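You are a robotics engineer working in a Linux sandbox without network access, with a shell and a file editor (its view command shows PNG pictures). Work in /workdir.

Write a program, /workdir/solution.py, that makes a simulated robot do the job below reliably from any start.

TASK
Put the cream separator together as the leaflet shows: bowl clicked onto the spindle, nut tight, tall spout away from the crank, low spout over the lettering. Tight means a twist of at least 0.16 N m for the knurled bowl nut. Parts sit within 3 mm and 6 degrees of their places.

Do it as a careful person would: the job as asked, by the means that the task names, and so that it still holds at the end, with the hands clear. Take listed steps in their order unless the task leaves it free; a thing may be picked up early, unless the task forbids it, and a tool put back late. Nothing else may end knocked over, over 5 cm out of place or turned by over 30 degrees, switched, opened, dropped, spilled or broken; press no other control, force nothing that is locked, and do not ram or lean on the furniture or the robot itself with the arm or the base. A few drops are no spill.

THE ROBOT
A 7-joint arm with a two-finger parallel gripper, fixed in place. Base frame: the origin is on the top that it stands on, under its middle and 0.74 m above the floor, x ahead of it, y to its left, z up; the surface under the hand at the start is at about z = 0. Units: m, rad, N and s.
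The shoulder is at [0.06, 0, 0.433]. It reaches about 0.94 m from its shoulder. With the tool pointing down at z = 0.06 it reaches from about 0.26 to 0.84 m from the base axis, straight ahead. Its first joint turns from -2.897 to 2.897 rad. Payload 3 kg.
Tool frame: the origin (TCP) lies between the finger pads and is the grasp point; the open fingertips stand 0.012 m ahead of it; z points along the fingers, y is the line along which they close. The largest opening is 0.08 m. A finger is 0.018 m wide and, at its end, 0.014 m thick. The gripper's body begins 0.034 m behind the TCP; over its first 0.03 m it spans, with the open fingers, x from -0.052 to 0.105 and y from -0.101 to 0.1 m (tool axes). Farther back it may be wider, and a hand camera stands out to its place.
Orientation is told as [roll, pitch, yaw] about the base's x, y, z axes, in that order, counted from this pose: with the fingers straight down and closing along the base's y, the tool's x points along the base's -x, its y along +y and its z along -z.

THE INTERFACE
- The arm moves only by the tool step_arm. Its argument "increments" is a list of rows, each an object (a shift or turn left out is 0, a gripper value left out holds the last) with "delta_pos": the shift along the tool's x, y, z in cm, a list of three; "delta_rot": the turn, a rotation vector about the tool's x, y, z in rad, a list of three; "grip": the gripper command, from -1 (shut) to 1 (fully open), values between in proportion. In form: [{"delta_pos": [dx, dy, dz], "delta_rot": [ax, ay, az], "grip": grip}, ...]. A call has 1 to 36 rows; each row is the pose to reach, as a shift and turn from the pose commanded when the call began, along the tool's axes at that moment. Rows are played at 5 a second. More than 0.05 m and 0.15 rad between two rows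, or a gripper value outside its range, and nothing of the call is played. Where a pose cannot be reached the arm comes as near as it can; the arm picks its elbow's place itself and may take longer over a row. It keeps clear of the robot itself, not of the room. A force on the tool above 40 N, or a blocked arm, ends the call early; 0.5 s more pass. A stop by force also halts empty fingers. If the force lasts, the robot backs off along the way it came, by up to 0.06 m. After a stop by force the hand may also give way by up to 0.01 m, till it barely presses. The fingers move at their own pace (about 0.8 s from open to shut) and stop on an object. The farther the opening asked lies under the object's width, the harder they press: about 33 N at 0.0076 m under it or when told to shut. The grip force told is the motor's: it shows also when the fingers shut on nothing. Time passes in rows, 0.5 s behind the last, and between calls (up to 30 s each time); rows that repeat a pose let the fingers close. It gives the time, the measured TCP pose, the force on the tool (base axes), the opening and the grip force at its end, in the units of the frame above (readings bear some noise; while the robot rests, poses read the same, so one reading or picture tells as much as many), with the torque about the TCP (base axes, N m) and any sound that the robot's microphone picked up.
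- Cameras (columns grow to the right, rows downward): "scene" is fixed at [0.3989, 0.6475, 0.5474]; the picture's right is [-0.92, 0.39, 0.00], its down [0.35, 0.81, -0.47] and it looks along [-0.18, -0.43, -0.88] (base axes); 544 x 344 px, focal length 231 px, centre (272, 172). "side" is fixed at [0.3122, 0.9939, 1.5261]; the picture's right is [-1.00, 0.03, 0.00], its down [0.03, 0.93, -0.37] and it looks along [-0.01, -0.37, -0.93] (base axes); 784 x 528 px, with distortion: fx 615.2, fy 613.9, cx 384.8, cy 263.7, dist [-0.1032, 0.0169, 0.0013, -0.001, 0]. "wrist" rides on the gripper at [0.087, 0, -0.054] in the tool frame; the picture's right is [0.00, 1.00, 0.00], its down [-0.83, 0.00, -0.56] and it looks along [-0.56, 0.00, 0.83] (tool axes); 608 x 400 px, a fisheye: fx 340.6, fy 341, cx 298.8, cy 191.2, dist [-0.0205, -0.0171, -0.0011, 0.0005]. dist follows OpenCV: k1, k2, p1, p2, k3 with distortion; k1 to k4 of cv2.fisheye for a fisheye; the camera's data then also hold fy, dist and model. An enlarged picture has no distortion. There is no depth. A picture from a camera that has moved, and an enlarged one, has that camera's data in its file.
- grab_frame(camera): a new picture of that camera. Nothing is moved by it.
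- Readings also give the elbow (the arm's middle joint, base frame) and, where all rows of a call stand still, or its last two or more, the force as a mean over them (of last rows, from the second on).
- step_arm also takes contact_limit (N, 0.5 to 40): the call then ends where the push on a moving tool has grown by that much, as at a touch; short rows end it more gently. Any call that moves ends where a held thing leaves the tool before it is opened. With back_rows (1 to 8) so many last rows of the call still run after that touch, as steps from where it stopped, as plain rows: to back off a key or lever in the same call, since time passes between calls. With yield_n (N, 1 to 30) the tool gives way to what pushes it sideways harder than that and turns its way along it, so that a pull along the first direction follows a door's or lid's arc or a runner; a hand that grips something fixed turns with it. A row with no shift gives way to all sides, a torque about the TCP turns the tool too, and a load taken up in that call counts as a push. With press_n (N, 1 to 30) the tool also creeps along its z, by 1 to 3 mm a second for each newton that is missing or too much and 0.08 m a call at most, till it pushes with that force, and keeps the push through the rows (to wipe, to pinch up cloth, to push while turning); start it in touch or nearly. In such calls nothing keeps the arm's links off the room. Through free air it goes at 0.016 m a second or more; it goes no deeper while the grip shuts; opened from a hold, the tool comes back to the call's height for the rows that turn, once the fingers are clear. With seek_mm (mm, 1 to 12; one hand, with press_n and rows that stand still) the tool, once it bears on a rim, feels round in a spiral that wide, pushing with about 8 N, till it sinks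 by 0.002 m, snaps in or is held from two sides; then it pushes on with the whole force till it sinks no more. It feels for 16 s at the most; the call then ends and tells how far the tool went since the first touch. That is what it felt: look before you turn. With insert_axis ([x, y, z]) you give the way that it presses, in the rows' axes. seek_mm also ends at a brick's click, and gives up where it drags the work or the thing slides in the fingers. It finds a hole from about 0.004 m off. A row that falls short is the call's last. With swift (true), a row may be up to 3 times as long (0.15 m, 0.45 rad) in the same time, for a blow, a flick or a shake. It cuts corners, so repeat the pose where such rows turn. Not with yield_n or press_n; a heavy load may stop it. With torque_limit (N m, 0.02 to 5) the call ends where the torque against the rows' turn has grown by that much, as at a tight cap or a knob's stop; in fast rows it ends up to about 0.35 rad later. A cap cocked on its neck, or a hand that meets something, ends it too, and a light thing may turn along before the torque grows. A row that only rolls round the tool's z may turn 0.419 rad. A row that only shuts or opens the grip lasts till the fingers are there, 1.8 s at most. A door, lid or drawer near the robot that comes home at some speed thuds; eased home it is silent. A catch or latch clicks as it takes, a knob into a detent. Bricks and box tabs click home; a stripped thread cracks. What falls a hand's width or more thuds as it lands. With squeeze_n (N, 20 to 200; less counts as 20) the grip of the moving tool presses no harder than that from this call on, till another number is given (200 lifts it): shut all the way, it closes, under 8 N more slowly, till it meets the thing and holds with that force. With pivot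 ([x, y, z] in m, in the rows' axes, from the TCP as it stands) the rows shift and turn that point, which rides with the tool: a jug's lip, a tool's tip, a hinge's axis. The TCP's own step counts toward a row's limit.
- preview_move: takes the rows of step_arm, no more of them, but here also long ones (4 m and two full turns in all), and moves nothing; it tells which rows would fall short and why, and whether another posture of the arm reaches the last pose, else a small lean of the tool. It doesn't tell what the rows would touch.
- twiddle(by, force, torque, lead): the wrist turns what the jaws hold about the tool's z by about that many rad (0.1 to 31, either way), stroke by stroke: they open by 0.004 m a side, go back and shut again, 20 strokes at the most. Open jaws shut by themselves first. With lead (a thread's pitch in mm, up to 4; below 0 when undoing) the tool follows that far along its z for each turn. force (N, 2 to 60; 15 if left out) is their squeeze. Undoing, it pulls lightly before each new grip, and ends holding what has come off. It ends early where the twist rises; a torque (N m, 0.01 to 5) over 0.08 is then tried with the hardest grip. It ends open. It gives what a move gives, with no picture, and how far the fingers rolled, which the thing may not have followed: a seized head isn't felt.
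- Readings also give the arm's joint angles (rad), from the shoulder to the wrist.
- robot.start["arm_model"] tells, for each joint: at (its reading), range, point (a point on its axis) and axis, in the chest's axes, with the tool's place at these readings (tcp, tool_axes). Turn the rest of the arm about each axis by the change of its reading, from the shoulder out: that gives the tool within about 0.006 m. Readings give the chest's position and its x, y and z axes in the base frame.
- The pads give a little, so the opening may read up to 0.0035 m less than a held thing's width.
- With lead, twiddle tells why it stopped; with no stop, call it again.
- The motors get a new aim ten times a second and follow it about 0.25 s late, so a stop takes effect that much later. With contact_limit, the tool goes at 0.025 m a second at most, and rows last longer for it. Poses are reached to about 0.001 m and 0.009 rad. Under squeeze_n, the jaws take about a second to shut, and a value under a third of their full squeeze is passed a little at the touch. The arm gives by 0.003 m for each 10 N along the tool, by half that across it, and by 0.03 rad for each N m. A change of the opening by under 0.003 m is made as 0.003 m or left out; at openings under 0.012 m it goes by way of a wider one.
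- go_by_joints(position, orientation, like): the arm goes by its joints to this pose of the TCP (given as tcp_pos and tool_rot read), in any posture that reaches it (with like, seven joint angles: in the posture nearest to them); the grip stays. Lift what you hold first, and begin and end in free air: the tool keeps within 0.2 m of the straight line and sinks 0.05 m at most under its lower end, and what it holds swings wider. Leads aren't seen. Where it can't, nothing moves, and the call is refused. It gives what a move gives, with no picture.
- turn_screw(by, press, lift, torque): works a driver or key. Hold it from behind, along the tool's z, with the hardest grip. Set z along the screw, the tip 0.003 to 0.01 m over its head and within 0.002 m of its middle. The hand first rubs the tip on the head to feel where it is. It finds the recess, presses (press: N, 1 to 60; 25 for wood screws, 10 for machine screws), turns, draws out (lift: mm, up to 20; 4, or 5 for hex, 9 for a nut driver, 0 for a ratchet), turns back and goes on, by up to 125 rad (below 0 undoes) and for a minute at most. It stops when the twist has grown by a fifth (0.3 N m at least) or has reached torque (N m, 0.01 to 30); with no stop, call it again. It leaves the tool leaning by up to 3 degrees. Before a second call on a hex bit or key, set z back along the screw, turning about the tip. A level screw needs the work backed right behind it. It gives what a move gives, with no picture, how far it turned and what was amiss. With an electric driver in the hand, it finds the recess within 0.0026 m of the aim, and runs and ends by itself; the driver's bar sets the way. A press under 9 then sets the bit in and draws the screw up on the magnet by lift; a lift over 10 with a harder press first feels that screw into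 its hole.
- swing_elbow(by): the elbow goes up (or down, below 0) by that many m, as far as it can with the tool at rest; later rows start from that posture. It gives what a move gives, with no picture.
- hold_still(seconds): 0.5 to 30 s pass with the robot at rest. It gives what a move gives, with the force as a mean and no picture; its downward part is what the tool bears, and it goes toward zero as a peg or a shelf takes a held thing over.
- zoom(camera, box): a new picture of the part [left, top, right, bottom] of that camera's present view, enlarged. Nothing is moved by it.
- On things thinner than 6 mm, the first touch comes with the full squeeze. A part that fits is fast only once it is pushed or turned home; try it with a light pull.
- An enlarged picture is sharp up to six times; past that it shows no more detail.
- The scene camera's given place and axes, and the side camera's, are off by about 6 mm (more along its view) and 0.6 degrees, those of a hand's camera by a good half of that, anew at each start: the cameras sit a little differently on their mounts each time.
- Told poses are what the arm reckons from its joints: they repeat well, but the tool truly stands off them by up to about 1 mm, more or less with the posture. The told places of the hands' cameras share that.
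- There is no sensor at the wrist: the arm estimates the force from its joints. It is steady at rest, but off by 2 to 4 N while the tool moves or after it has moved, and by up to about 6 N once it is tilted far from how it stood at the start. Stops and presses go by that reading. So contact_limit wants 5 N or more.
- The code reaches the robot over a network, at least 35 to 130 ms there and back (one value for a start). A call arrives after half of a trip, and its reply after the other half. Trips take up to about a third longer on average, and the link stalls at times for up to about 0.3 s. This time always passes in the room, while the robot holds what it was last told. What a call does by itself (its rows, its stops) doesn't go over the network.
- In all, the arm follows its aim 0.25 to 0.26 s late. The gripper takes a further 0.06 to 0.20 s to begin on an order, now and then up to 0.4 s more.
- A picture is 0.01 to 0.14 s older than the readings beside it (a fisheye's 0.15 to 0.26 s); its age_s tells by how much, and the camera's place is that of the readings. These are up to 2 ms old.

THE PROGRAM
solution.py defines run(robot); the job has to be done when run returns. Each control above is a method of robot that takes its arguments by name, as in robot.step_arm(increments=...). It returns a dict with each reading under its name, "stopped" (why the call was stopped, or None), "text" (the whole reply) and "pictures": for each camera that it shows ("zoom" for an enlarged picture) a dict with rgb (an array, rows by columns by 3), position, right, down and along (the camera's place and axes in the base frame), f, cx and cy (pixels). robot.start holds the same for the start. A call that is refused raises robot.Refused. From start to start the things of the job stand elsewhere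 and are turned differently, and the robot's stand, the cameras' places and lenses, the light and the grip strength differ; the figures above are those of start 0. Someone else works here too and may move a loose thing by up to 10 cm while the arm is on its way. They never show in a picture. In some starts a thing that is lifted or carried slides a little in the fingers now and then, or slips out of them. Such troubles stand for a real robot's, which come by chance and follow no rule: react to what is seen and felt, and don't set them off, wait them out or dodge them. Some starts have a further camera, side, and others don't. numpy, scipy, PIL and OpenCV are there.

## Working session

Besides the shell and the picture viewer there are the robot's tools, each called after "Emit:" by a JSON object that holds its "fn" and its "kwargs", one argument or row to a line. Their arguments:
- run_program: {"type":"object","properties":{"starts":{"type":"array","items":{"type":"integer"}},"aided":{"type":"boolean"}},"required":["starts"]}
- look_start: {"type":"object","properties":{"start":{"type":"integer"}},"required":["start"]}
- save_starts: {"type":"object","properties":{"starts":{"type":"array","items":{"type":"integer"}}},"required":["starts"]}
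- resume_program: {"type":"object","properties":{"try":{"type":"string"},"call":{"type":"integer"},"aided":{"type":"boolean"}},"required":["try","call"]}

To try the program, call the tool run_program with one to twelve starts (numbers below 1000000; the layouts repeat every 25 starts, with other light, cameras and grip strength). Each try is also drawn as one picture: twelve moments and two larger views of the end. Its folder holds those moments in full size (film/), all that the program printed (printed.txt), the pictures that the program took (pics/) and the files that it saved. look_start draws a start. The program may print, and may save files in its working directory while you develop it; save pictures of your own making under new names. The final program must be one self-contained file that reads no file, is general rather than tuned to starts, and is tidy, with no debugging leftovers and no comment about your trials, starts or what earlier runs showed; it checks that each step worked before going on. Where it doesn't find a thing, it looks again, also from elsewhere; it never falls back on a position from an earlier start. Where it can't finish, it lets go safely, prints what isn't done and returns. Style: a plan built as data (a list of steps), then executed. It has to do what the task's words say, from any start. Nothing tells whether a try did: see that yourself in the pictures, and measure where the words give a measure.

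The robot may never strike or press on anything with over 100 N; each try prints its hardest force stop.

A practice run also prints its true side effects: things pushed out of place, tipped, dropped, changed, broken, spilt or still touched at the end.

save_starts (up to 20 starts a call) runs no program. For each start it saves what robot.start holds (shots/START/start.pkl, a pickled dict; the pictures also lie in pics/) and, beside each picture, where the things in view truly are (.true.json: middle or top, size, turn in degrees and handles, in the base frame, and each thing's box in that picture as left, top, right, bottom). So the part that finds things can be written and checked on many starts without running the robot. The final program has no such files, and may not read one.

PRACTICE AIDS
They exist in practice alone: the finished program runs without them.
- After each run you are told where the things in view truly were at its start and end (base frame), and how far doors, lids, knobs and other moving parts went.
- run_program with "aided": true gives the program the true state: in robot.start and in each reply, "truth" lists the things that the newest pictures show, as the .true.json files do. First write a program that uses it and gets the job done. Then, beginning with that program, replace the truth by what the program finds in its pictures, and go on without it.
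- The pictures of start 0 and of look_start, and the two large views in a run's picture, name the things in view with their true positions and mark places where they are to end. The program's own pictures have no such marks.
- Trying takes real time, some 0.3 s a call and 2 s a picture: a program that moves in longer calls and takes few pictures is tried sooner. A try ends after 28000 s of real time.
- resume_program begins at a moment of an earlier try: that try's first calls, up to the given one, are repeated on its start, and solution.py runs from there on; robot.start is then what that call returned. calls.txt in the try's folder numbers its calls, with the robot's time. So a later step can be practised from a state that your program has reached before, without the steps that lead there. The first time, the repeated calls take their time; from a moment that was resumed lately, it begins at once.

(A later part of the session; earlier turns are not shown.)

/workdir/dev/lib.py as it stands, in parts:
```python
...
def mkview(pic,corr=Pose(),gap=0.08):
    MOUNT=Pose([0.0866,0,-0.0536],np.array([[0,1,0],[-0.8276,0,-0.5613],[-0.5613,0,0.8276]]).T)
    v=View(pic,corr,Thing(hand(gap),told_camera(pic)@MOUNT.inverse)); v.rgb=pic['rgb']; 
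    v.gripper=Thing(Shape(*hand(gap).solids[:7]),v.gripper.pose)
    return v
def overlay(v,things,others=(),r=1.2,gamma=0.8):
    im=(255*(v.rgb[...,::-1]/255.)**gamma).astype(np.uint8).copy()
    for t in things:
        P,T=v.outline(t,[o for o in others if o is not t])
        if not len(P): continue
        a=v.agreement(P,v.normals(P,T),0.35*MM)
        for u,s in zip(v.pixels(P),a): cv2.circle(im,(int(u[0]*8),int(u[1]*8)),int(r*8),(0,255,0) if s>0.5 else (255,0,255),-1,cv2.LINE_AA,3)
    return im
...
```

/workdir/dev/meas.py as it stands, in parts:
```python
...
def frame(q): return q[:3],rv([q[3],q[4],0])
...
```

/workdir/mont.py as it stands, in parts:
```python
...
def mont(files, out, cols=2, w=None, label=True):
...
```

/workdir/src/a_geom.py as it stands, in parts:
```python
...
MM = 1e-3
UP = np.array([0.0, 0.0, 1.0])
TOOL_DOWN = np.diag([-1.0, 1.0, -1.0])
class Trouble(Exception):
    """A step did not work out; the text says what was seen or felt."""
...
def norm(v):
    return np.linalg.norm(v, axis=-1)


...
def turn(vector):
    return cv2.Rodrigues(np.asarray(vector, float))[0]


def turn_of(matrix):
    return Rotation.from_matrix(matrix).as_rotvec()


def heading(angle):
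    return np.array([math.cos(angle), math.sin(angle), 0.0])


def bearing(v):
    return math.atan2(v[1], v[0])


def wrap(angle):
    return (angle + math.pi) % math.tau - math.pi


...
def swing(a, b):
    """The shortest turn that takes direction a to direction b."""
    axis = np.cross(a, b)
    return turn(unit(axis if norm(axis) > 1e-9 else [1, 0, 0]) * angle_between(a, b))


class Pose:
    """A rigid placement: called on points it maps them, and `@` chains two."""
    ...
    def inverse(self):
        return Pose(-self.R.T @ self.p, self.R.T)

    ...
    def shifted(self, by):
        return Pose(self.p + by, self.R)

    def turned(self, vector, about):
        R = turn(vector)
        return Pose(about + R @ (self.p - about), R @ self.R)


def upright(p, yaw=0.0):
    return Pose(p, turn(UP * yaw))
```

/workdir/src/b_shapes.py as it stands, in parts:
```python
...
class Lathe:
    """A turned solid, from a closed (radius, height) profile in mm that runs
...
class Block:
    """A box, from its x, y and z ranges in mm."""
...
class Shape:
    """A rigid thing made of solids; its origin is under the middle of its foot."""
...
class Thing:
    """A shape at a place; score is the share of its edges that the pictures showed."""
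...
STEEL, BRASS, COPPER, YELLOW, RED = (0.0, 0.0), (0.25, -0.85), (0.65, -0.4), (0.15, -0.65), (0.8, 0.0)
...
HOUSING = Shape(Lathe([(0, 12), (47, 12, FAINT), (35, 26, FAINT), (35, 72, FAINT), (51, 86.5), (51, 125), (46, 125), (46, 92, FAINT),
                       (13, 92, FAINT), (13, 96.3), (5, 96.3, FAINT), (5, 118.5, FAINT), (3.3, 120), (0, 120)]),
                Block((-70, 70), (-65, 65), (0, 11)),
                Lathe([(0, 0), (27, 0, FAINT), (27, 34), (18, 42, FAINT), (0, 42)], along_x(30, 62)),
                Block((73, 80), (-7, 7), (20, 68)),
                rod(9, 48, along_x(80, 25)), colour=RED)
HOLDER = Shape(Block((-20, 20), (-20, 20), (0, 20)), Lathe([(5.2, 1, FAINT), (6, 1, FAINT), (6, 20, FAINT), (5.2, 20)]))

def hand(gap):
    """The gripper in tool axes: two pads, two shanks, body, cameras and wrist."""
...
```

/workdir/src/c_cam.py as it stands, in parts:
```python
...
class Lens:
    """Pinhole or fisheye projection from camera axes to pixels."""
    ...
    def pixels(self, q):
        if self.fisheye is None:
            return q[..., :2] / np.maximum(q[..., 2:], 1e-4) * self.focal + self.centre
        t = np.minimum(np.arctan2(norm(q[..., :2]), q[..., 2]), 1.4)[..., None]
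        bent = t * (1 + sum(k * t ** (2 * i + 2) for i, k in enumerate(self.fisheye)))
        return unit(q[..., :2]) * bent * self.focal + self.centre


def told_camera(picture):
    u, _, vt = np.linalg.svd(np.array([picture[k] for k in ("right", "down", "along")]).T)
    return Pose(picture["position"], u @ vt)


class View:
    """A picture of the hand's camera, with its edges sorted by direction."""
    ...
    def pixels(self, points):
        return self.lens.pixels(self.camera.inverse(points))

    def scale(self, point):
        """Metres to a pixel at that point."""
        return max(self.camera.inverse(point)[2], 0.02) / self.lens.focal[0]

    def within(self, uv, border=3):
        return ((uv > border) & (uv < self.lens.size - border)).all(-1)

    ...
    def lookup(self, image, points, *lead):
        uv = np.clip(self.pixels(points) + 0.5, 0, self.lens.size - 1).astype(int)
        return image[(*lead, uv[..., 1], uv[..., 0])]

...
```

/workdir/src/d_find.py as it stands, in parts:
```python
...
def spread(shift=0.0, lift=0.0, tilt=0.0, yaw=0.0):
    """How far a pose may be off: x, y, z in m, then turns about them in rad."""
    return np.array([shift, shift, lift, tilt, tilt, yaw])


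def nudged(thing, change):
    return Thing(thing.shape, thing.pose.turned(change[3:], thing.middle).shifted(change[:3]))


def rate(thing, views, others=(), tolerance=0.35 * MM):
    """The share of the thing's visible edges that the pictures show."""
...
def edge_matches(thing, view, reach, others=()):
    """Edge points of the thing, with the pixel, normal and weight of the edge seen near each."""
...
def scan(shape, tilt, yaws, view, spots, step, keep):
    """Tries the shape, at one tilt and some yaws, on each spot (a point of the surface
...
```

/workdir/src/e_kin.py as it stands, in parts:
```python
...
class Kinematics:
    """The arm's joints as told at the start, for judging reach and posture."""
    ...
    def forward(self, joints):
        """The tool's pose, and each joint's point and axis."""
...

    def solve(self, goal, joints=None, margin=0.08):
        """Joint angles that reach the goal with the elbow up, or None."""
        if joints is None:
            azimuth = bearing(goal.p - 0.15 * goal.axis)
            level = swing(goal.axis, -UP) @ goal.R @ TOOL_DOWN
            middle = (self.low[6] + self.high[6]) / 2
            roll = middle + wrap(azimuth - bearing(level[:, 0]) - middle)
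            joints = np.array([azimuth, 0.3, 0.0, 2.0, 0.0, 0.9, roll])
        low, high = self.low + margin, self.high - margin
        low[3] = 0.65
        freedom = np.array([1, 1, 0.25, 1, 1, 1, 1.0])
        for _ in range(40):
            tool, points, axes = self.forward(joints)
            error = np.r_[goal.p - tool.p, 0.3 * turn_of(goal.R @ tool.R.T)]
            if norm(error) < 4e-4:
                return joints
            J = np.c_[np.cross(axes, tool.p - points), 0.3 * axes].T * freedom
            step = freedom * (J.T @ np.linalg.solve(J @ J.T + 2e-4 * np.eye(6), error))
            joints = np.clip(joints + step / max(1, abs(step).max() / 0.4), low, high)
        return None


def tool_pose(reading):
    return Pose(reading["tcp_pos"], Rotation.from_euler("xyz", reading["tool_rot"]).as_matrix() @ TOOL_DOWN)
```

View /workdir/start0/pics/000_side.png

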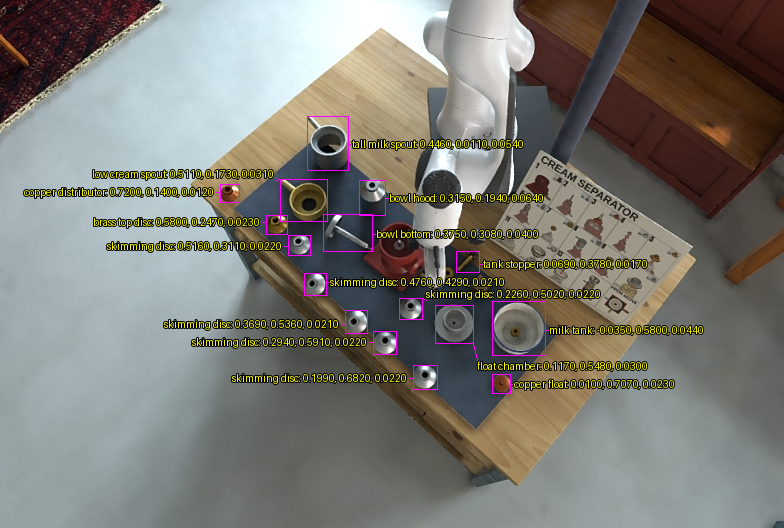

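```bash
cd /workdir; cat mont.py; cat tmp/t.py; python3 - <<'E'
import pickle,cv2,numpy as np
D=pickle.load(open('runs/006_start0/survey.pkl','rb'))
ims=[cv2.resize(l['pic']['rgb'][...,::-1],(608,608)) if l['name']!='first' else cv2.copyMakeBorder(l['pic']['rgb'][...,::-1],104,104,0,0,0) for l in D['L']]
print([l['pic']['rgb'].shape for l in D['L']])
cv2.imwrite('tmp/a.png',np.vstack([np.hstack(ims[:3]),np.hstack(ims[3:])]))
for t in D['truth']: print(t)
E
```

```text
import sys, cv2, numpy as np
def mont(files, out, cols=2, w=None, label=True):
    ims=[cv2.imread(f) if isinstance(f,str) else f for f in files]
    if w: ims=[cv2.resize(i,(w,int(i.shape[0]*w/i.shape[1])),interpolation=cv2.INTER_AREA if w<i.shape[1] else cv2.INTER_CUBIC) for i in ims]
    H=max(i.shape[0] for i in ims); W=max(i.shape[1] for i in ims)
    rows=(len(ims)+cols-1)//cols
    M=np.zeros((rows*H,cols*W,3),np.uint8)
    for k,i in enumerate(ims):
        r,c=divmod(k,cols); M[r*H:r*H+i.shape[0],c*W:c*W+i.shape[1]]=i
        if label and isinstance(files[k],str):
            cv2.putText(M,'/'.join(files[k].split('/')[-3::2])[-28:],(c*W+3,r*H+12),0,0.4,(0,255,255),1)
    cv2.imwrite(out,M)
if __name__=='__main__':
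    mont(sys.argv[4:],sys.argv[1],int(sys.argv[2]),int(sys.argv[3]) or None)
exec(open('dev/lib.py').read()); exec(open('dev/cam0.py').read())
im=cv2.imread('runs/002_start0/pics/001_zoom.png',0)
Hm=cv2.getPerspectiveTransform(np.float32([(96,276),(456,519),(661,297),(236,36)]),np.float32([(0,0),(420,0),(420,297),(0,297)])*3)
w=cv2.warpPerspective(im,Hm,(1260,891)).astype(float); r=cv2.GaussianBlur(w,(0,0),8)-w
from scipy.signal import find_peaks
print('cols',find_peaks(np.median(r[30:740],0),height=4)[0]/3-210,'rows',find_peaks(np.median(r,1),height=4)[0]/3)
for s,(x,y) in {0:(-.04,.197),1:(.024,.091),7:(.026,.2),8:(-.032,.083)}.items():
    D=pickle.load(open(f'runs/006_start{s}/survey.pkl','rb')); F=upright(D['H'],D['yaw']); P=F([x,y,0]); C=told_camera(D['L'][3]['pic']).p
    print(s,[C+(P-C)*(z-C[2])/(P[2]-C[2]) for z in (0.06,0.1)])
L=pickle.load(open('runs/004_start5/survey.pkl','rb')); c=Cam(L[24]['pic'])
for uv in ((172,272),(172,313)): print([c.on_z(np.array(uv)*608/390,z) for z in (0.04,0.06,0.08,0.1)])
[(400, 608, 3), (608, 608, 3), (608, 608, 3), (608, 608, 3), (608, 608, 3), (608, 608, 3)]
{'name': 'copper distributor', 'centre': [0.72, 0.14, 0.012], 'size': [0.054, 0.054, 0.024], 'yaw': 160.0, 'tilt': 0, 'foot_top_z': [0.0, 0.024]}
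{'name': 'skimming disc', 'centre': [0.516, 0.311, 0.022], 'size': [0.058, 0.055, 0.024], 'yaw': 135.0, 'tilt': 0, 'foot_top_z': [0.01, 0.034]}
{'name': 'skimming disc', 'centre': [0.369, 0.536, 0.021], 'size': [0.058, 0.055, 0.024], 'yaw': -28.0, 'tilt': 19, 'foot_top_z': [-0.002, 0.044]}
{'name': 'skimming disc', 'centre': [0.476, 0.429, 0.021], 'size': [0.058, 0.055, 0.024], 'yaw': 114.0, 'tilt': 19, 'foot_top_z': [-0.002, 0.044]}
{'name': 'skimming disc', 'centre': [0.226, 0.502, 0.022], 'size': [0.058, 0.055, 0.024], 'yaw': 130.0, 'tilt': 0, 'foot_top_z': [0.01, 0.034]}
{'name': 'skimming disc', 'centre': [0.294, 0.591, 0.022], 'size': [0.058, 0.055, 0.024], 'yaw': 112.0, 'tilt': 0, 'foot_top_z': [0.01, 0.034]}
{'name': 'skimming disc', 'centre': [0.199, 0.682, 0.022], 'size': [0.058, 0.055, 0.024], 'yaw': 107.0, 'tilt': 0, 'foot_top_z': [0.01, 0.034]}
{'name': 'brass top disc', 'centre': [0.58, 0.247, 0.023], 'size': [0.058, 0.055, 0.025], 'yaw': 135.0, 'tilt': 0, 'foot_top_z': [0.01, 0.035]}
{'name': 'bowl hood', 'centre': [0.315, 0.194, 0.064], 'size': [0.068, 0.068, 0.108], 'yaw': 135.0, 'tilt': 0, 'foot_top_z': [0.01, 0.118], 'handles': [[0.315, 0.194, 0.113]]}
{'name': 'tall milk spout', 'centre': [0.446, 0.011, 0.054], 'size': [0.158, 0.1, 0.087], 'yaw': -58.0, 'tilt': 0, 'foot_top_z': [0.01, 0.097], 'handles': [[0.405, 0.077, 0.091]]}
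{'name': 'low cream spout', 'centre': [0.511, 0.173, 0.031], 'size': [0.158, 0.1, 0.041], 'yaw': -45.0, 'tilt': 0, 'foot_top_z': [0.01, 0.051], 'handles': [[0.457, 0.228, 0.045]]}
{'name': 'float chamber', 'centre': [0.117, 0.548, 0.03], 'size': [0.1, 0.1, 0.039], 'yaw': 135.0, 'tilt': 0, 'foot_top_z': [0.01, 0.049], 'handles': [[0.117, 0.548, 0.037]]}
{'name': 'copper float', 'centre': [0.01, 0.707, 0.023], 'size': [0.044, 0.044, 0.025], 'yaw': 82.0, 'tilt': 0, 'foot_top_z': [0.01, 0.035]}
{'name': 'milk tank', 'centre': [-0.035, 0.58, 0.044], 'size': [0.13, 0.13, 0.068], 'yaw': 135.0, 'tilt': 0, 'foot_top_z': [0.01, 0.078], 'handles': [[0.01, 0.625, 0.072]]}
{'name': 'tank stopper', 'centre': [0.069, 0.378, 0.017], 'size': [0.022, 0.022, 0.08], 'yaw': -46.0, 'tilt': 100, 'foot_top_z': [-0.001, 0.035]}
{'name': 'bowl bottom', 'centre': [0.375, 0.308, 0.04], 'size': [0.076, 0.076, 0.126], 'yaw': 149.0, 'tilt': 99, 'foot_top_z': [-0.008, 0.087], 'handles': [[0.369, 0.312, 0.039]]}
```

View /workdir/tmp/a.png

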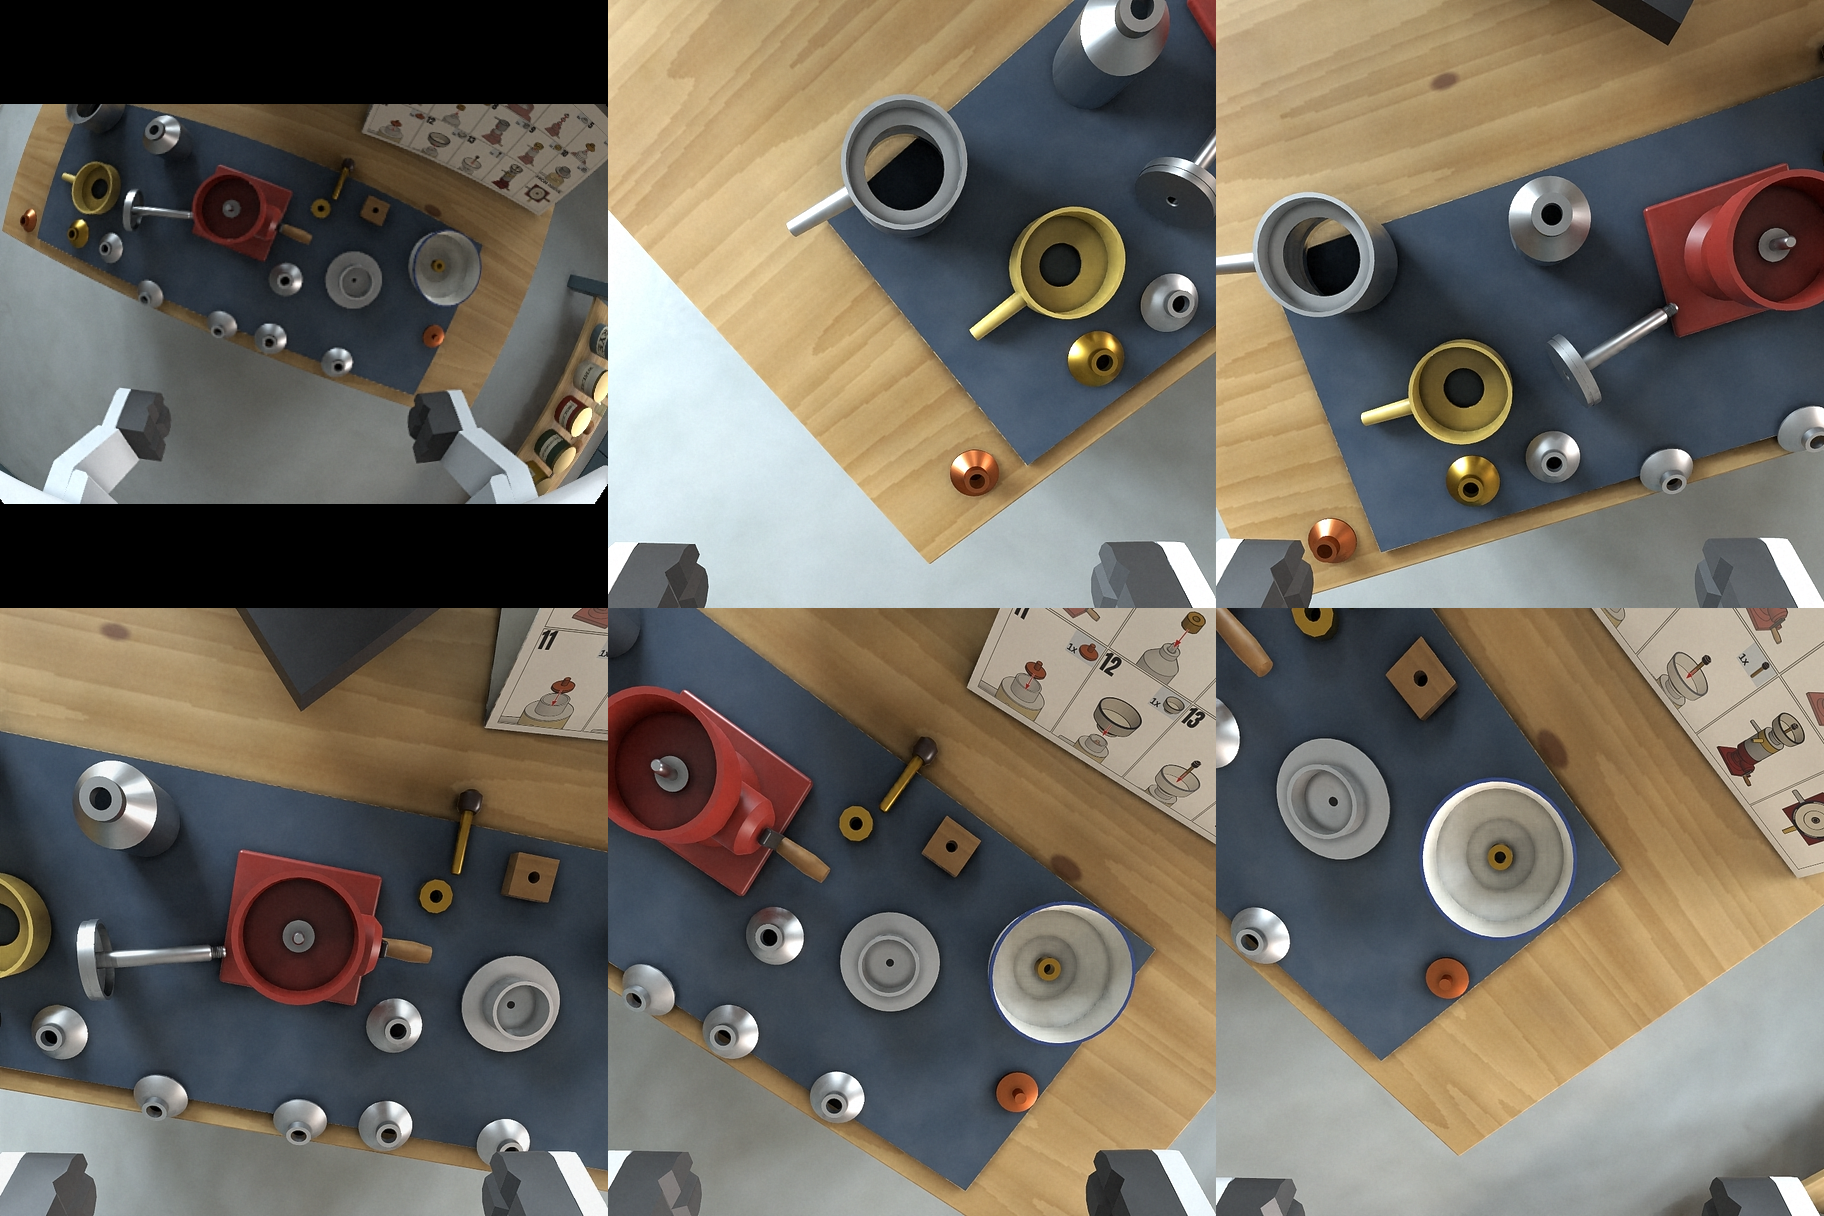

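```bash
cd /workdir; python3 - <<'E'
import re
s=open('src/b_shapes.py').read()
s=s.replace('''HOLDER = Shape(''','''MAT = Shape(Block((-440, 440), (-200, 130), (-10, 0)))
LEANING = Pose(R=turn([math.radians(60), 0, 0]))
LEAFLET = Shape(Block((-210, 210), (0, 297), (-5, 0), LEANING),
                *(Block((x, x), (7, 266), (0.5, 0.5), LEANING) for x in (-202.5, -122, -40.5, 40.5, 122, 202.5)),
                *(Block((-202, 202), (y, y), (0.5, 0.5), LEANING) for y in (6.7, 93, 180, 266)))
PEDESTAL = Shape(Block((-200, 150), (-220, 220), (55, 105)), Lathe([(0, 0), (110, 0), (110, 500), (0, 500)]))
HOLDER = Shape(''')
open('src/b_shapes.py','w').write(s)
E
cat > src/f_arm.py <<'E'


class Arm:
    """The robot's controls, in terms of poses in the base frame."""

    def __init__(self, robot):
        self.robot, self.reading = robot, robot.start
        self.kinematics = Kinematics(robot.start)
        picture = robot.start["pictures"]["wrist"]
        self.lens = Lens(picture)
        self.mount = self.pose.inverse @ told_camera(picture)
        self.correction = Pose()

    @property
    def pose(self):
        return tool_pose(self.reading)

    @property
    def gap(self):
        return self.reading["finger_gap"]

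    @property
    def joints(self):
        return np.array(self.reading["joint angles"])

    def do(self, control, **arguments):
        """Calls a control; gives the reason if it was stopped."""
        self.reading = getattr(self.robot, control)(**arguments)
        return self.reading["stopped"]

    def glide(self, *goals, pace=0.04, **options):
        """Moves the tool along straight lines through the goals, by at most `pace` a row."""
        path, last = [], self.pose
        for goal in goals:
            shift, vector = goal.p - last.p, turn_of(goal.R @ last.R.T)
            count = 1 + int(max(norm(shift) / pace, norm(vector) / 0.14))
            path += [last.turned(vector * k / count, last.p).shifted(shift * k / count) for k in range(1, count + 1)]
            last = goal
        origin = self.pose
        while path:
            steps = [origin.inverse @ pose for pose in path[:18]]
            rows = [{"delta_pos": (100 * step.p).tolist(), "delta_rot": turn_of(step.R).tolist()} for step in steps]
            if self.do("step_arm", increments=rows, **options):
                return self.reading["stopped"]
            origin, path = path[len(rows) - 1], path[len(rows):]
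        return None

    def travel(self, goal, joints=None):
        """Goes through free air to the goal, in an elbow-up posture."""
        joints = self.kinematics.solve(goal, joints)
        if joints is None:
            raise Trouble("a pose is out of the arm's reach")
        orientation = Rotation.from_matrix(goal.R @ TOOL_DOWN).as_euler("xyz")
        try:
            self.do("go_by_joints", position=goal.p.tolist(), orientation=orientation.tolist(), like=joints.tolist())
        except self.robot.Refused:
            self.glide(goal)

    def set_gap(self, gap):
        return self.do("step_arm", increments=[{"grip": float(np.clip(gap / 0.04 - 1, -1, 1))}])

    def aimed(self, point, distance, yaw, tilt=0.0, off=0.5):
        """The tool pose whose camera has the point at that distance, `off` rad from the fingers' direction."""
        R = turn(UP * yaw) @ turn([0, tilt, 0]) @ TOOL_DOWN
        return Pose(point - R @ (distance * np.array([-math.sin(off), 0, math.cos(off)]) + self.mount.p), R)

    def look(self, points=None, border=0.0):
        """A view from the hand: all of it, or enlarged round the points."""
        if points is None:
            picture = self.robot.grab_frame(camera="wrist")["pictures"]["wrist"]
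        else:
            q = (self.pose @ self.mount @ self.correction).inverse(np.reshape(points, (-1, 3)))
            uv = self.lens.pixels(q)
            half = max(50, np.ptp(uv, axis=0).max() / 2 + border / norm(q).mean() * self.lens.focal[0])
            middle = np.clip((uv.min(0) + uv.max(0)) / 2, 50, self.lens.size - 50)
            box = np.clip([middle - half, middle + half], 0, self.lens.size).astype(int)
            picture = self.robot.zoom(camera="wrist", box=box.ravel().tolist())["pictures"]["zoom"]
        return View(picture, self.correction, Thing(Shape(*hand(self.gap).solids[:6]), self.pose))
E
cat > src/g_scene.py <<'E'


# ---------------------------------------------------------------- the scene

def grid(centre, half_x, half_y, step):
    xs, ys = (np.arange(-half, half + step / 2, step) for half in (half_x, half_y))
    return centre(np.stack(np.meshgrid(xs, ys, [0.0]), -1).reshape(-1, 3))


def housing_in(view):
    """The best fit of the housing among the red places of the view."""
    spots = grid(Pose(UP * 0.01), 0.8, 0.8, 0.006)
    cups = spots + 0.1 * UP
    red = view.within(view.pixels(cups)) & (norm(view.lookup(view.tint, cups) - RED) < 0.4)
    guesses = scan(HOUSING, 0, np.arange(24) * math.tau / 24, view, spots[red], 0.006, 4)
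    return max((fit(guess, [view], spread(0.004, 0.006, 0.015, 0.1)) for guess in guesses), key=lambda t: t.score, default=None)


def calibrate(housing, views):
    """The camera's offset on its mount, and the housing's pose, on which all views agree."""
    matches = []
    for view in views:
        alone = fit(housing, [view], spread(0.006, 0.005, 0.015, 0.03))
        points, *seen = edge_matches(alone, view, 0.5 * MM)
        matches.append((view, alone.pose.inverse(points), *seen))
    doubt = np.r_[spread(0.004, 0.004, 0.007, 0.007), 0.02, 0.02, 0.001, 0.1]

    def unpack(x):
        x = x * doubt
        return Pose(x[:3], turn(x[3:6])), upright([*(housing.pose.p[:2] + x[6:8]), 0.01 + x[8]], housing.pose.yaw + x[9])

    def misses(x):
        correction, pose = unpack(x)
        return np.concatenate([x] + [
            ((view.lens.pixels((view.told @ correction).inverse(pose(points))) - uv) * normals).sum(1)
            * weight * view.scale(housing.middle) / (2 * MM) for view, points, uv, normals, weight in matches])

    correction, pose = unpack(least_squares(misses, np.zeros(10)).x)
    return correction, Thing(HOUSING, pose)
E
cat > dev/e5.py <<'E'

import pickle,time
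def pack(v): return dict(pic=v.pic,tool=(v.gripper.pose.p,v.gripper.pose.R))
_vi=View.__init__
def _init(self,picture,*a): _vi(self,picture,*a); self.pic=picture
View.__init__=_init
def run(robot):
    t0=time.time(); arm=Arm(robot); out=dict(truth=robot.start.get('truth'),start={k:v for k,v in robot.start.items() if k!='truth'})
    az=bearing(arm.pose.p)
    arm.travel(arm.aimed(heading(az)*0.5,0.6,az,0.4,0.45)); first=arm.look(); H=housing_in(first)
    print('housing',H.pose.p,H.pose.yaw,H.score,time.time()-t0)
    az=bearing(H.pose.p); V=[]
    for d,yaw,tilt,off in [(0.34,-1.6,0.5,0.45),(0.33,-1.2,0.0,0.6),(0.3,0,0.25,0.3),(0.45,0,-0.2,0.45),(0.33,1.6,0,0.6),(0.32,1.9,0.55,0.7),(0.3,3.1,0.1,0.4)]:
        arm.travel(arm.aimed(H.middle,d,az+yaw,tilt,off)); V.append(arm.look(H.cloud,0.015))
    arm.correction,H=calibrate(H,V)
    for v in V: v.camera=v.told@arm.correction
    print('cal',arm.correction.p*1000,turn_of(arm.correction.R)*1000,H.pose.p,H.pose.yaw,[round(rate(H,[v]),2) for v in V],time.time()-t0,arm.reading['clock'])
    O=[]
    for x in (-0.44,-0.22,0,0.22,0.44):
        P=H.pose([x,0.02,0]); az=bearing(P); r=min(norm(P[:2])-0.03,0.52); el=math.atan2(norm(P[:2])-r,0.52)
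        arm.travel(arm.aimed(P,0.52/math.cos(el),az,0.466-el,0.466)); O.append(arm.look(P,0.27))
    out.update(first=pack(first),V=[pack(v) for v in V],O=[pack(v) for v in O],corr=(arm.correction.p,arm.correction.R),H=(H.pose.p,H.pose.R))
    print(time.time()-t0,arm.reading['clock'])
    pickle.dump(out,open('survey.pkl','wb'))
E
cat > tmp/t.py <<'E'
exec(open('dev/lib.py').read())
for s in (0,1,2,3,4,6,7,8,9,14):
    D=pickle.load(open(f'runs/006_start{s}/survey.pkl','rb')); v=mkview(D['L'][0]['pic']); t=time.time(); H=housing_in(v)
    print(s,(H.pose.p-D['H'])*1000,round(wrap(H.pose.yaw-D['yaw']),3),round(H.score,2),round(time.time()-t,1))
E
python3 tmp/t.py
```

```text
0 [ 7.809 -2.765  0.17 ] -0.001 0.67 1.8
1 [ 0.554 -4.66   6.655] 3.137 0.67 1.5
2 [ 5.269  1.851 -3.069] 3.134 0.66 2.1
3 [-4.755 -2.815 -1.462] 0.008 0.74 1.3
4 [ 3.325 -3.318 -0.09 ] -0.001 0.69 1.2
6 [-0.357 -7.531  6.317] 0.006 0.7 1.9
7 [ 0.006 -1.993  5.444] 0.001 0.67 1.2
8 [ 0.742  3.06  -1.591] -3.139 0.7 1.5
9 [ 2.35  -3.117 -5.427] -0.007 0.78 1.3
14 [ 1.942 -6.366  9.179] -0.003 0.72 1.1
```

```bash
cd /workdir; cat > tmp/t.py <<'E'
exec(open('dev/lib.py').read())
ims=[]
for s in (1,2,8,9):
    D=pickle.load(open(f'runs/006_start{s}/survey.pkl','rb')); v=mkview(D['L'][0]['pic']); t=time.time(); H=housing_in(v)
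    ims.append(overlay(v,[H,Thing(MAT,H.pose)],r=0.6))
mont(ims,'tmp/a.png',2)
E
python3 tmp/t.py
```

```text
(no output)
```

View /workdir/tmp/a.png

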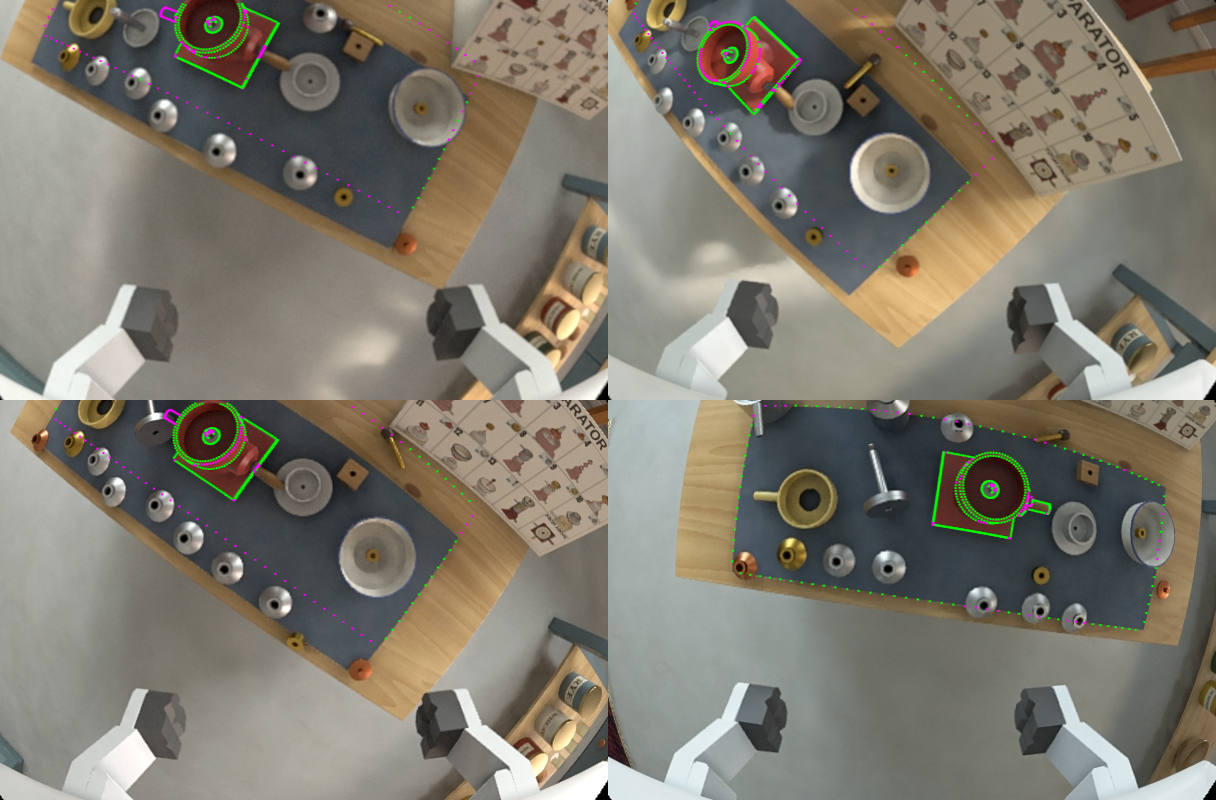

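```bash
cd /workdir; python3 - <<'E'
s=open('dev/e5.py').read()
s=s.replace('''    arm.correction,H=calibrate(H,V)
''','''    C=[[fit(nudged(H,np.r_[0,0,0,0,0,k*math.pi/2]),[v],spread(0.006,0.005,0.015,0.03)).score for v in V] for k in range(4)]
    print(np.round(np.mean(C,1),3)); H=nudged(H,np.r_[0,0,0,0,0,np.argmax(np.mean(C,1))*math.pi/2])
    arm.correction,H=calibrate(H,V)
''')
open('dev/e5.py','w').write(s)
E
cat src/*.py dev/e5.py > solution.py
```

```text
(no output)
```

Emit:
{"fn": "run_program", "kwargs": {
  "starts": [1,8],
  "aided": true
}}

```text
start 1: the program crashed; ended at 7 s after 4 calls; force stops 0; side effects: none; picture: runs/007_start1/film.png
truly, at the start (base frame, m): copper distributor middle [0.544, -0.058, 0.018], turned -113.0 degrees; skimming disc middle [0.481, 0.205, 0.022], turned 135.0 degrees; skimming disc middle [0.4, 0.27, 0.022], turned -127.0 degrees; skimming disc middle [0.368, 0.348, 0.022], turned -53.0 degrees; skimming disc middle [0.047, 0.269, 0.022], turned -111.0 degrees; skimming disc middle [0.285, 0.443, 0.022], turned 142.0 degrees; skimming disc middle [0.163, 0.523, 0.022], turned 135.0 degrees; brass top disc middle [0.544, 0.142, 0.023], turned 135.0 degrees; bowl hood middle [0.224, -0.012, 0.034], turned 138.0 degrees; tall milk spout middle [0.403, -0.126, 0.052], turned 110.0 degrees; low cream spout middle [0.476, 0.067, 0.031], turned -45.0 degrees; float chamber middle [0.1, 0.378, 0.03], turned 137.0 degrees; copper float middle [0.011, 0.711, 0.013], turned 119.0 degrees; milk tank middle [-0.071, 0.474, 0.044], turned 135.0 degrees; tank stopper middle [-0.013, 0.319, 0.018], turned 48.0 degrees; bowl bottom middle [0.361, 0.17, 0.073], turned 135.0 degrees
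truly, at the end (base frame, m): copper distributor middle [0.544, -0.058, 0.018], turned -113.0 degrees; skimming disc middle [0.481, 0.205, 0.022], turned 135.0 degrees; skimming disc middle [0.4, 0.27, 0.022], turned -127.0 degrees; skimming disc middle [0.368, 0.348, 0.022], turned -53.0 degrees; skimming disc middle [0.047, 0.269, 0.022], turned -111.0 degrees; skimming disc middle [0.285, 0.443, 0.022], turned 142.0 degrees; skimming disc middle [0.163, 0.523, 0.022], turned 135.0 degrees; brass top disc middle [0.544, 0.142, 0.023], turned 135.0 degrees; bowl hood middle [0.224, -0.012, 0.034], turned 138.0 degrees; tall milk spout middle [0.403, -0.126, 0.052], turned 110.0 degrees; low cream spout middle [0.476, 0.067, 0.031], turned -45.0 degrees; float chamber middle [0.1, 0.378, 0.03], turned 137.0 degrees; copper float middle [0.011, 0.711, 0.013], turned 119.0 degrees; milk tank middle [-0.071, 0.474, 0.044], turned 135.0 degrees; tank stopper middle [-0.013, 0.319, 0.018], turned 48.0 degrees; bowl bottom middle [0.361, 0.17, 0.073], turned 135.0 degrees
housing [0.21214499 0.25795034 0.02108223] -0.7976619235695674 0.6966732935595098 5.363783597946167
Traceback (most recent call last):
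  File "solution.py", line 741, in run
    arm.travel(arm.aimed(H.middle,d,az+yaw,tilt,off)); V.append(arm.look(H.cloud,0.015))
    ~~~~~~~~~~^^^^^^^^^^^^^^^^^^^^^^^^^^^^^^^^^^^^^^^
  File "solution.py", line 662, in travel
    raise Trouble("a pose is out of the arm's reach")
<run_path>.Trouble: a pose is out of the arm's reach

start 8: the program crashed; ended at 7 s after 4 calls; force stops 0; side effects: none; picture: runs/007_start8/film.png
truly, at the start (base frame, m): copper distributor middle [0.62, 0.124, 0.022], turned -88.0 degrees; skimming disc middle [0.445, 0.241, 0.022], turned 135.0 degrees; skimming disc middle [0.415, 0.315, 0.022], turned 36.0 degrees; skimming disc middle [0.318, 0.368, 0.022], turned 135.0 degrees; skimming disc middle [0.272, 0.438, 0.022], turned 10.0 degrees; skimming disc middle [0.21, 0.504, 0.022], turned 74.0 degrees; skimming disc middle [0.136, 0.578, 0.022], turned -65.0 degrees; brass top disc middle [0.509, 0.177, 0.023], turned 135.0 degrees; bowl hood middle [0.244, 0.104, 0.064], turned 160.0 degrees; tall milk spout middle [0.376, -0.102, 0.052], turned -27.0 degrees; low cream spout middle [0.441, 0.102, 0.031], turned -45.0 degrees; float chamber middle [0.055, 0.388, 0.03], turned 121.0 degrees; copper float middle [0.001, 0.731, 0.023], turned 130.0 degrees; milk tank middle [-0.043, 0.521, 0.044], turned 4.0 degrees; tank stopper middle [-0.12, 0.336, 0.009], turned 18.0 degrees; bowl bottom middle [0.306, 0.18, 0.033], turned -77.0 degrees
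truly, at the end (base frame, m): copper distributor middle [0.62, 0.124, 0.022], turned -88.0 degrees; skimming disc middle [0.445, 0.241, 0.022], turned 135.0 degrees; skimming disc middle [0.415, 0.315, 0.022], turned 36.0 degrees; skimming disc middle [0.318, 0.368, 0.022], turned 135.0 degrees; skimming disc middle [0.272, 0.438, 0.022], turned 10.0 degrees; skimming disc middle [0.21, 0.504, 0.022], turned 74.0 degrees; skimming disc middle [0.136, 0.578, 0.022], turned -65.0 degrees; brass top disc middle [0.509, 0.177, 0.023], turned 135.0 degrees; bowl hood middle [0.244, 0.104, 0.064], turned 160.0 degrees; tall milk spout middle [0.376, -0.102, 0.052], turned -27.0 degrees; low cream spout middle [0.441, 0.102, 0.031], turned -45.0 degrees; float chamber middle [0.055, 0.388, 0.03], turned 121.0 degrees; copper float middle [0.001, 0.731, 0.023], turned 130.0 degrees; milk tank middle [-0.043, 0.521, 0.044], turned 4.0 degrees; tank stopper middle [-0.12, 0.336, 0.009], turned 18.0 degrees; bowl bottom middle [0.306, 0.18, 0.033], turned -77.0 degrees
housing [0.18076484 0.29634437 0.00804202] -0.7898283872086892 0.7068241440920295 5.33685040473938
Traceback (most recent call last):
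  File "solution.py", line 741, in run
    arm.travel(arm.aimed(H.middle,d,az+yaw,tilt,off)); V.append(arm.look(H.cloud,0.015))
    ~~~~~~~~~~^^^^^^^^^^^^^^^^^^^^^^^^^^^^^^^^^^^^^^^
  File "solution.py", line 662, in travel
    raise Trouble("a pose is out of the arm's reach")
<run_path>.Trouble: a pose is out of the arm's reach
```

```bash
cd /workdir; cat > tmp/t.py <<'E'
exec(open('dev/lib.py').read())
D=pickle.load(open(f'runs/006_start1/survey.pkl','rb'))
class R: start=D['start']
arm=Arm(R); K=arm.kinematics; print(K.low,K.high); print(K.forward(np.zeros(7))[1:]) 
for r in (0.3,0.33,0.5,0.58):
  H=np.array([r,0,0.07]); print(r)
  for d,yaw,tilt,off in [(0.34,-1.6,0.5,0.45),(0.33,-1.2,0.0,0.6),(0.3,0,0.25,0.3),(0.45,0,0.1,0.2),(0.33,1.6,0,0.6),(0.32,1.9,0.55,0.7),(0.3,3.1,0.1,0.4)]:
    T=arm.aimed(H,d,yaw,tilt,off); print('  ',T.p,K.solve(T))
E
python3 tmp/t.py
```

```text
[-2.862 -1.728 -2.862  0.105 -2.862 -0.576 -3.648] [2.862 1.728 2.862 3.037 2.862 3.124 2.077]
(array([[ 0.06 ,  0.   ,  0.433],
       [ 0.06 ,  0.   ,  0.433],
       [ 0.06 ,  0.   ,  0.749],
       [ 0.143,  0.   ,  0.749],
       [ 0.06 ,  0.   ,  1.133],
       [ 0.06 ,  0.   ,  1.133],
       [-0.028,  0.   ,  1.24 ]]), array([[ 0.,  0.,  1.],
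       [-0.,  1.,  0.],
       [ 0., -0.,  1.],
       [-0.,  1., -0.],
       [-0.,  0.,  1.],
       [-0.,  1., -0.],
       [-0.,  0.,  1.]]))
0.3
   [ 0.298 -0.067  0.321] None
   [0.264 0.093 0.289] None
   [ 0.355 -0.     0.297] [ 0.    -0.416  0.     2.844 -0.001  0.963  0.001]
   [ 0.336 -0.     0.456] [ 0.    -0.85   0.     2.716 -0.001  1.376  0.001]
   [ 0.303 -0.1    0.289] None
   [ 0.301 -0.002  0.296] None
   [ 0.308 -0.     0.295] None
0.33
   [ 0.328 -0.067  0.321] [-0.498 -0.562 -0.     2.914  0.504  1.089  0.798]
   [0.294 0.093 0.289] None
   [ 0.385 -0.     0.297] [ 0.    -0.316  0.     2.756 -0.001  0.952  0.001]
   [ 0.366 -0.     0.456] [ 0.    -0.735  0.     2.65  -0.001  1.326  0.001]
   [ 0.333 -0.1    0.289] None
   [ 0.331 -0.002  0.296] None
   [ 0.338 -0.     0.295] None
0.5
   [ 0.498 -0.067  0.321] [-0.32  -0.061  0.012  2.451  0.586  0.988  0.905]
   [0.464 0.093 0.289] [ 0.225 -0.152  0.001  2.664  0.001  0.63   1.426]
   [ 0.555 -0.     0.297] [ 0.     0.159 -0.     2.197 -0.001  1.036  0.001]
   [ 0.536 -0.     0.456] [ 0.    -0.176 -0.     2.184 -0.001  1.234  0.001]
   [ 0.503 -0.1    0.289] [-0.221 -0.045 -0.001  2.539 -0.     0.647 -1.822]
   [ 0.501 -0.002  0.296] [ 0.134 -0.093 -0.015  2.602 -0.89   0.72  -1.068]
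   [ 0.508 -0.     0.295] [-0.001 -0.106 -0.     2.625 -0.007  0.522 -3.095]
0.58
   [ 0.578 -0.067  0.321] [-0.28   0.142  0.015  2.196  0.579  1.014  0.971]
   [0.544 0.093 0.289] [0.189 0.056 0.001 2.409 0.    0.677 1.39 ]
   [ 0.635 -0.     0.297] [ 0.     0.371 -0.     1.883 -0.001  1.137  0.001]
   [ 0.616 -0.     0.456] [ 0.     0.064 -0.     1.903 -0.001  1.274  0.001]
   [ 0.583 -0.1    0.289] [-0.188  0.155 -0.001  2.274 -0.     0.712 -1.789]
   [ 0.581 -0.002  0.296] [ 0.128  0.11  -0.023  2.351 -0.85   0.742 -1.134]
   [ 0.588 -0.     0.295] [-0.001  0.102 -0.     2.361 -0.006  0.579 -3.096]
```

```bash
cd /workdir; python3 - <<'E'
s=open('src/e_kin.py').read()
a=s.index('    def solve('); b=s.index('def tool_pose')
s=s[:a]+'''    def azimuth(self, point):
        return bearing(point - self.points[0])

    def solve(self, goal, joints=None, margin=0.05):
        """Joint angles that reach the goal with the elbow up, or None."""
        if joints is None:
            azimuth = self.azimuth(goal.p - 0.15 * goal.axis)
            level = swing(goal.axis, -UP) @ goal.R @ TOOL_DOWN
            middle = (self.low[6] + self.high[6]) / 2
            roll = middle + wrap(azimuth - bearing(level[:, 0]) - middle)
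            joints = np.array([azimuth - 0.05, 0.3, 0.05, 2.0, 0.0, 0.9, roll])
        low, high = self.low + margin, self.high - margin
        low[3] = 0.65
        for _ in range(40):
            tool, points, axes = self.forward(joints)
            error = np.r_[goal.p - tool.p, 0.3 * turn_of(goal.R @ tool.R.T)]
            if norm(error) < 4e-4:
                return joints
            freedom = np.array([1, 1, 0.25, 1, 1, 1, 1.0])
            for _ in range(2):
                J = np.c_[np.cross(axes, tool.p - points), 0.3 * axes].T * freedom
                step = freedom * (J.T @ np.linalg.solve(J @ J.T + 2e-5 * np.eye(6), error))
                freedom[(joints >= high) & (step > 0) | (joints <= low) & (step < 0)] = 0
            joints = np.clip(joints + step / max(1, abs(step).max() / 0.4), low, high)
        return None


'''+s[b:]
open('src/e_kin.py','w').write(s)
E
cat > tmp/t.py <<'E'
exec(open('dev/lib.py').read())
D=pickle.load(open(f'runs/006_start1/survey.pkl','rb'))
class R: start=D['start']
arm=Arm(R); K=arm.kinematics
for tilt in (0,-0.2,-0.4,0.2):
  print('tilt',tilt)
  for z in (0.03,0.1,0.15,0.2,0.25,0.3,0.35,0.4,0.45,0.5):
    out=[]
    for r in np.arange(0.1,0.5,0.01):
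        q=K.solve(Pose([0.06+r,0,z],turn([0,tilt,0])@TOOL_DOWN))
        if q is not None and not out: out.append((round(r,2),round(q[2],2)))
        if q is not None and abs(q[2])<0.15: out.append(round(r,2)); break
    print('   ',z,out,end=';')
  print()
import json
for s in range(20):
    t=json.load(open(glob.glob(f'shots/{s}/pics/*scene.true.json')[0])); 
    if s==0: print(t.keys() if isinstance(t,dict) else len(t))
    st=pickle.load(open(f'shots/{s}/start.pkl','rb')); print(s,st['arm_model']['point'][0],st['chest position'],st['tcp_pos'],end=' | ')
E
python3 tmp/t.py | sed 's/np.float64//g'
```

```text
tilt 0
    0.03 [((0.24), (0.02)), (0.24)];    0.1 [((0.12), (-0.25)), (0.14)];    0.15 [((0.14), (0.17)), (0.3)];    0.2 [((0.28), (1.44)), (0.32)];    0.25 [((0.28), (1.31)), (0.32)];    0.3 [((0.26), (1.26)), (0.31)];    0.35 [((0.24), (1.01)), (0.28)];    0.4 [((0.2), (0.71)), (0.24)];    0.45 [((0.13), (0.15)), (0.13)];    0.5 [((0.1), (0.04)), (0.1)];
tilt -0.2
    0.03 [((0.36), (0.0)), (0.36)];    0.1 [((0.17), (-0.6)), (0.31)];    0.15 [((0.19), (-0.79)), (0.34)];    0.2 [((0.22), (-0.16)), (0.36)];    0.25 [((0.32), (1.19)), (0.36)];    0.3 [((0.31), (1.22)), (0.35)];    0.35 [((0.29), (1.06)), (0.34)];    0.4 [((0.26), (0.79)), (0.3)];    0.45 [((0.2), (0.44)), (0.24)];    0.5 [((0.14), (0.05)), (0.14)];
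tilt -0.4
    0.03 [((0.49), (-0.01)), (0.49)];    0.1 [((0.44), (0.01)), (0.44)];    0.15 [((0.24), (-1.22)), (0.39)];    0.2 [((0.24), (0.64)), (0.38)];    0.25 [((0.24), (0.09)), (0.24)];    0.3 [((0.35), (0.98)), (0.39)];    0.35 [((0.34), (1.01)), (0.38)];    0.4 [((0.31), (0.92)), (0.36)];    0.45 [((0.27), (0.64)), (0.31)];    0.5 [((0.2), (0.18)), (0.22)];
tilt 0.2
    0.03 [((0.16), (-0.47)), (0.2)];    0.1 [((0.1), (0.03)), (0.1)];    0.15 [((0.13), (2.07)), (0.27)];    0.2 [((0.23), (1.65)), (0.28)];    0.25 [((0.23), (1.41)), (0.28)];    0.3 [((0.22), (1.18)), (0.26)];    0.35 [((0.19), (0.98)), (0.23)];    0.4 [((0.15), (0.61)), (0.18)];    0.45 [((0.1), (0.04)), (0.1)];    0.5 [((0.1), (0.04)), (0.1)];
dict_keys(['time_s', 'things'])
0 [0.06, 0.0, 0.0] [0.0002, 0.0, 0.433] [0.1909, 0.4617, 0.2917] | 1 [0.06, 0.0, 0.0] [0.0001, 0.0001, 0.433] [0.1387, 0.4369, 0.3173] | 2 [0.06, 0.0, 0.0] [0.0002, -0.0001, 0.433] [0.0044, 0.374, 0.3911] | 3 [0.06, 0.0, 0.0] [0.0001, -0.0, 0.4331] [0.4595, -0.2279, 0.3803] | 4 [0.06, 0.0, 0.0] [-0.0002, 0.0001, 0.4329] [0.4707, -0.1167, 0.2911] | 5 [0.06, 0.0, 0.0] [0.0001, 0.0001, 0.4329] [0.5311, 0.0411, 0.3634] | 6 [0.06, 0.0, 0.0] [-0.0001, 0.0001, 0.4331] [0.4254, -0.1445, 0.3762] | 7 [0.06, 0.0, 0.0] [-0.0001, 0.0, 0.433] [0.5016, 0.1066, 0.2934] | 8 [0.06, 0.0, 0.0] [0.0001, -0.0, 0.433] [0.0751, 0.4732, 0.3712] | 9 [0.06, 0.0, 0.0] [-0.0, 0.0, 0.433] [0.4811, 0.0665, 0.3124] | 10 [0.06, 0.0, 0.0] [0.0, -0.0001, 0.433] [0.1403, 0.5358, 0.3971] | 11 [0.06, 0.0, 0.0] [0.0002, 0.0001, 0.433] [-0.0048, 0.42, 0.2892] | 12 [0.06, 0.0, 0.0] [-0.0, -0.0001, 0.4329] [0.2862, 0.3555, 0.2913] | 13 [0.06, 0.0, 0.0] [0.0001, 0.0001, 0.4331] [0.4673, 0.3002, 0.3814] | 14 [0.06, 0.0, 0.0] [-0.0, -0.0002, 0.4329] [0.4708, 0.1448, 0.378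] | 15 [0.06, 0.0, 0.0] [-0.0, 0.0001, 0.4332] [0.5016, 0.1533, 0.3404] | 16 [0.06, 0.0, 0.0] [0.0, 0.0001, 0.433] [-0.0044, 0.4947, 0.3495] | 17 [0.06, 0.0, 0.0] [-0.0001, 0.0, 0.433] [0.5126, 0.1671, 0.3544] | 18 [0.06, 0.0, 0.0] [-0.0, 0.0, 0.4328] [0.1786, 0.3467, 0.3573] | 19 [0.06, 0.0, 0.0] [0.0, 0.0, 0.433] [0.1209, 0.4851, 0.3836] | 
```

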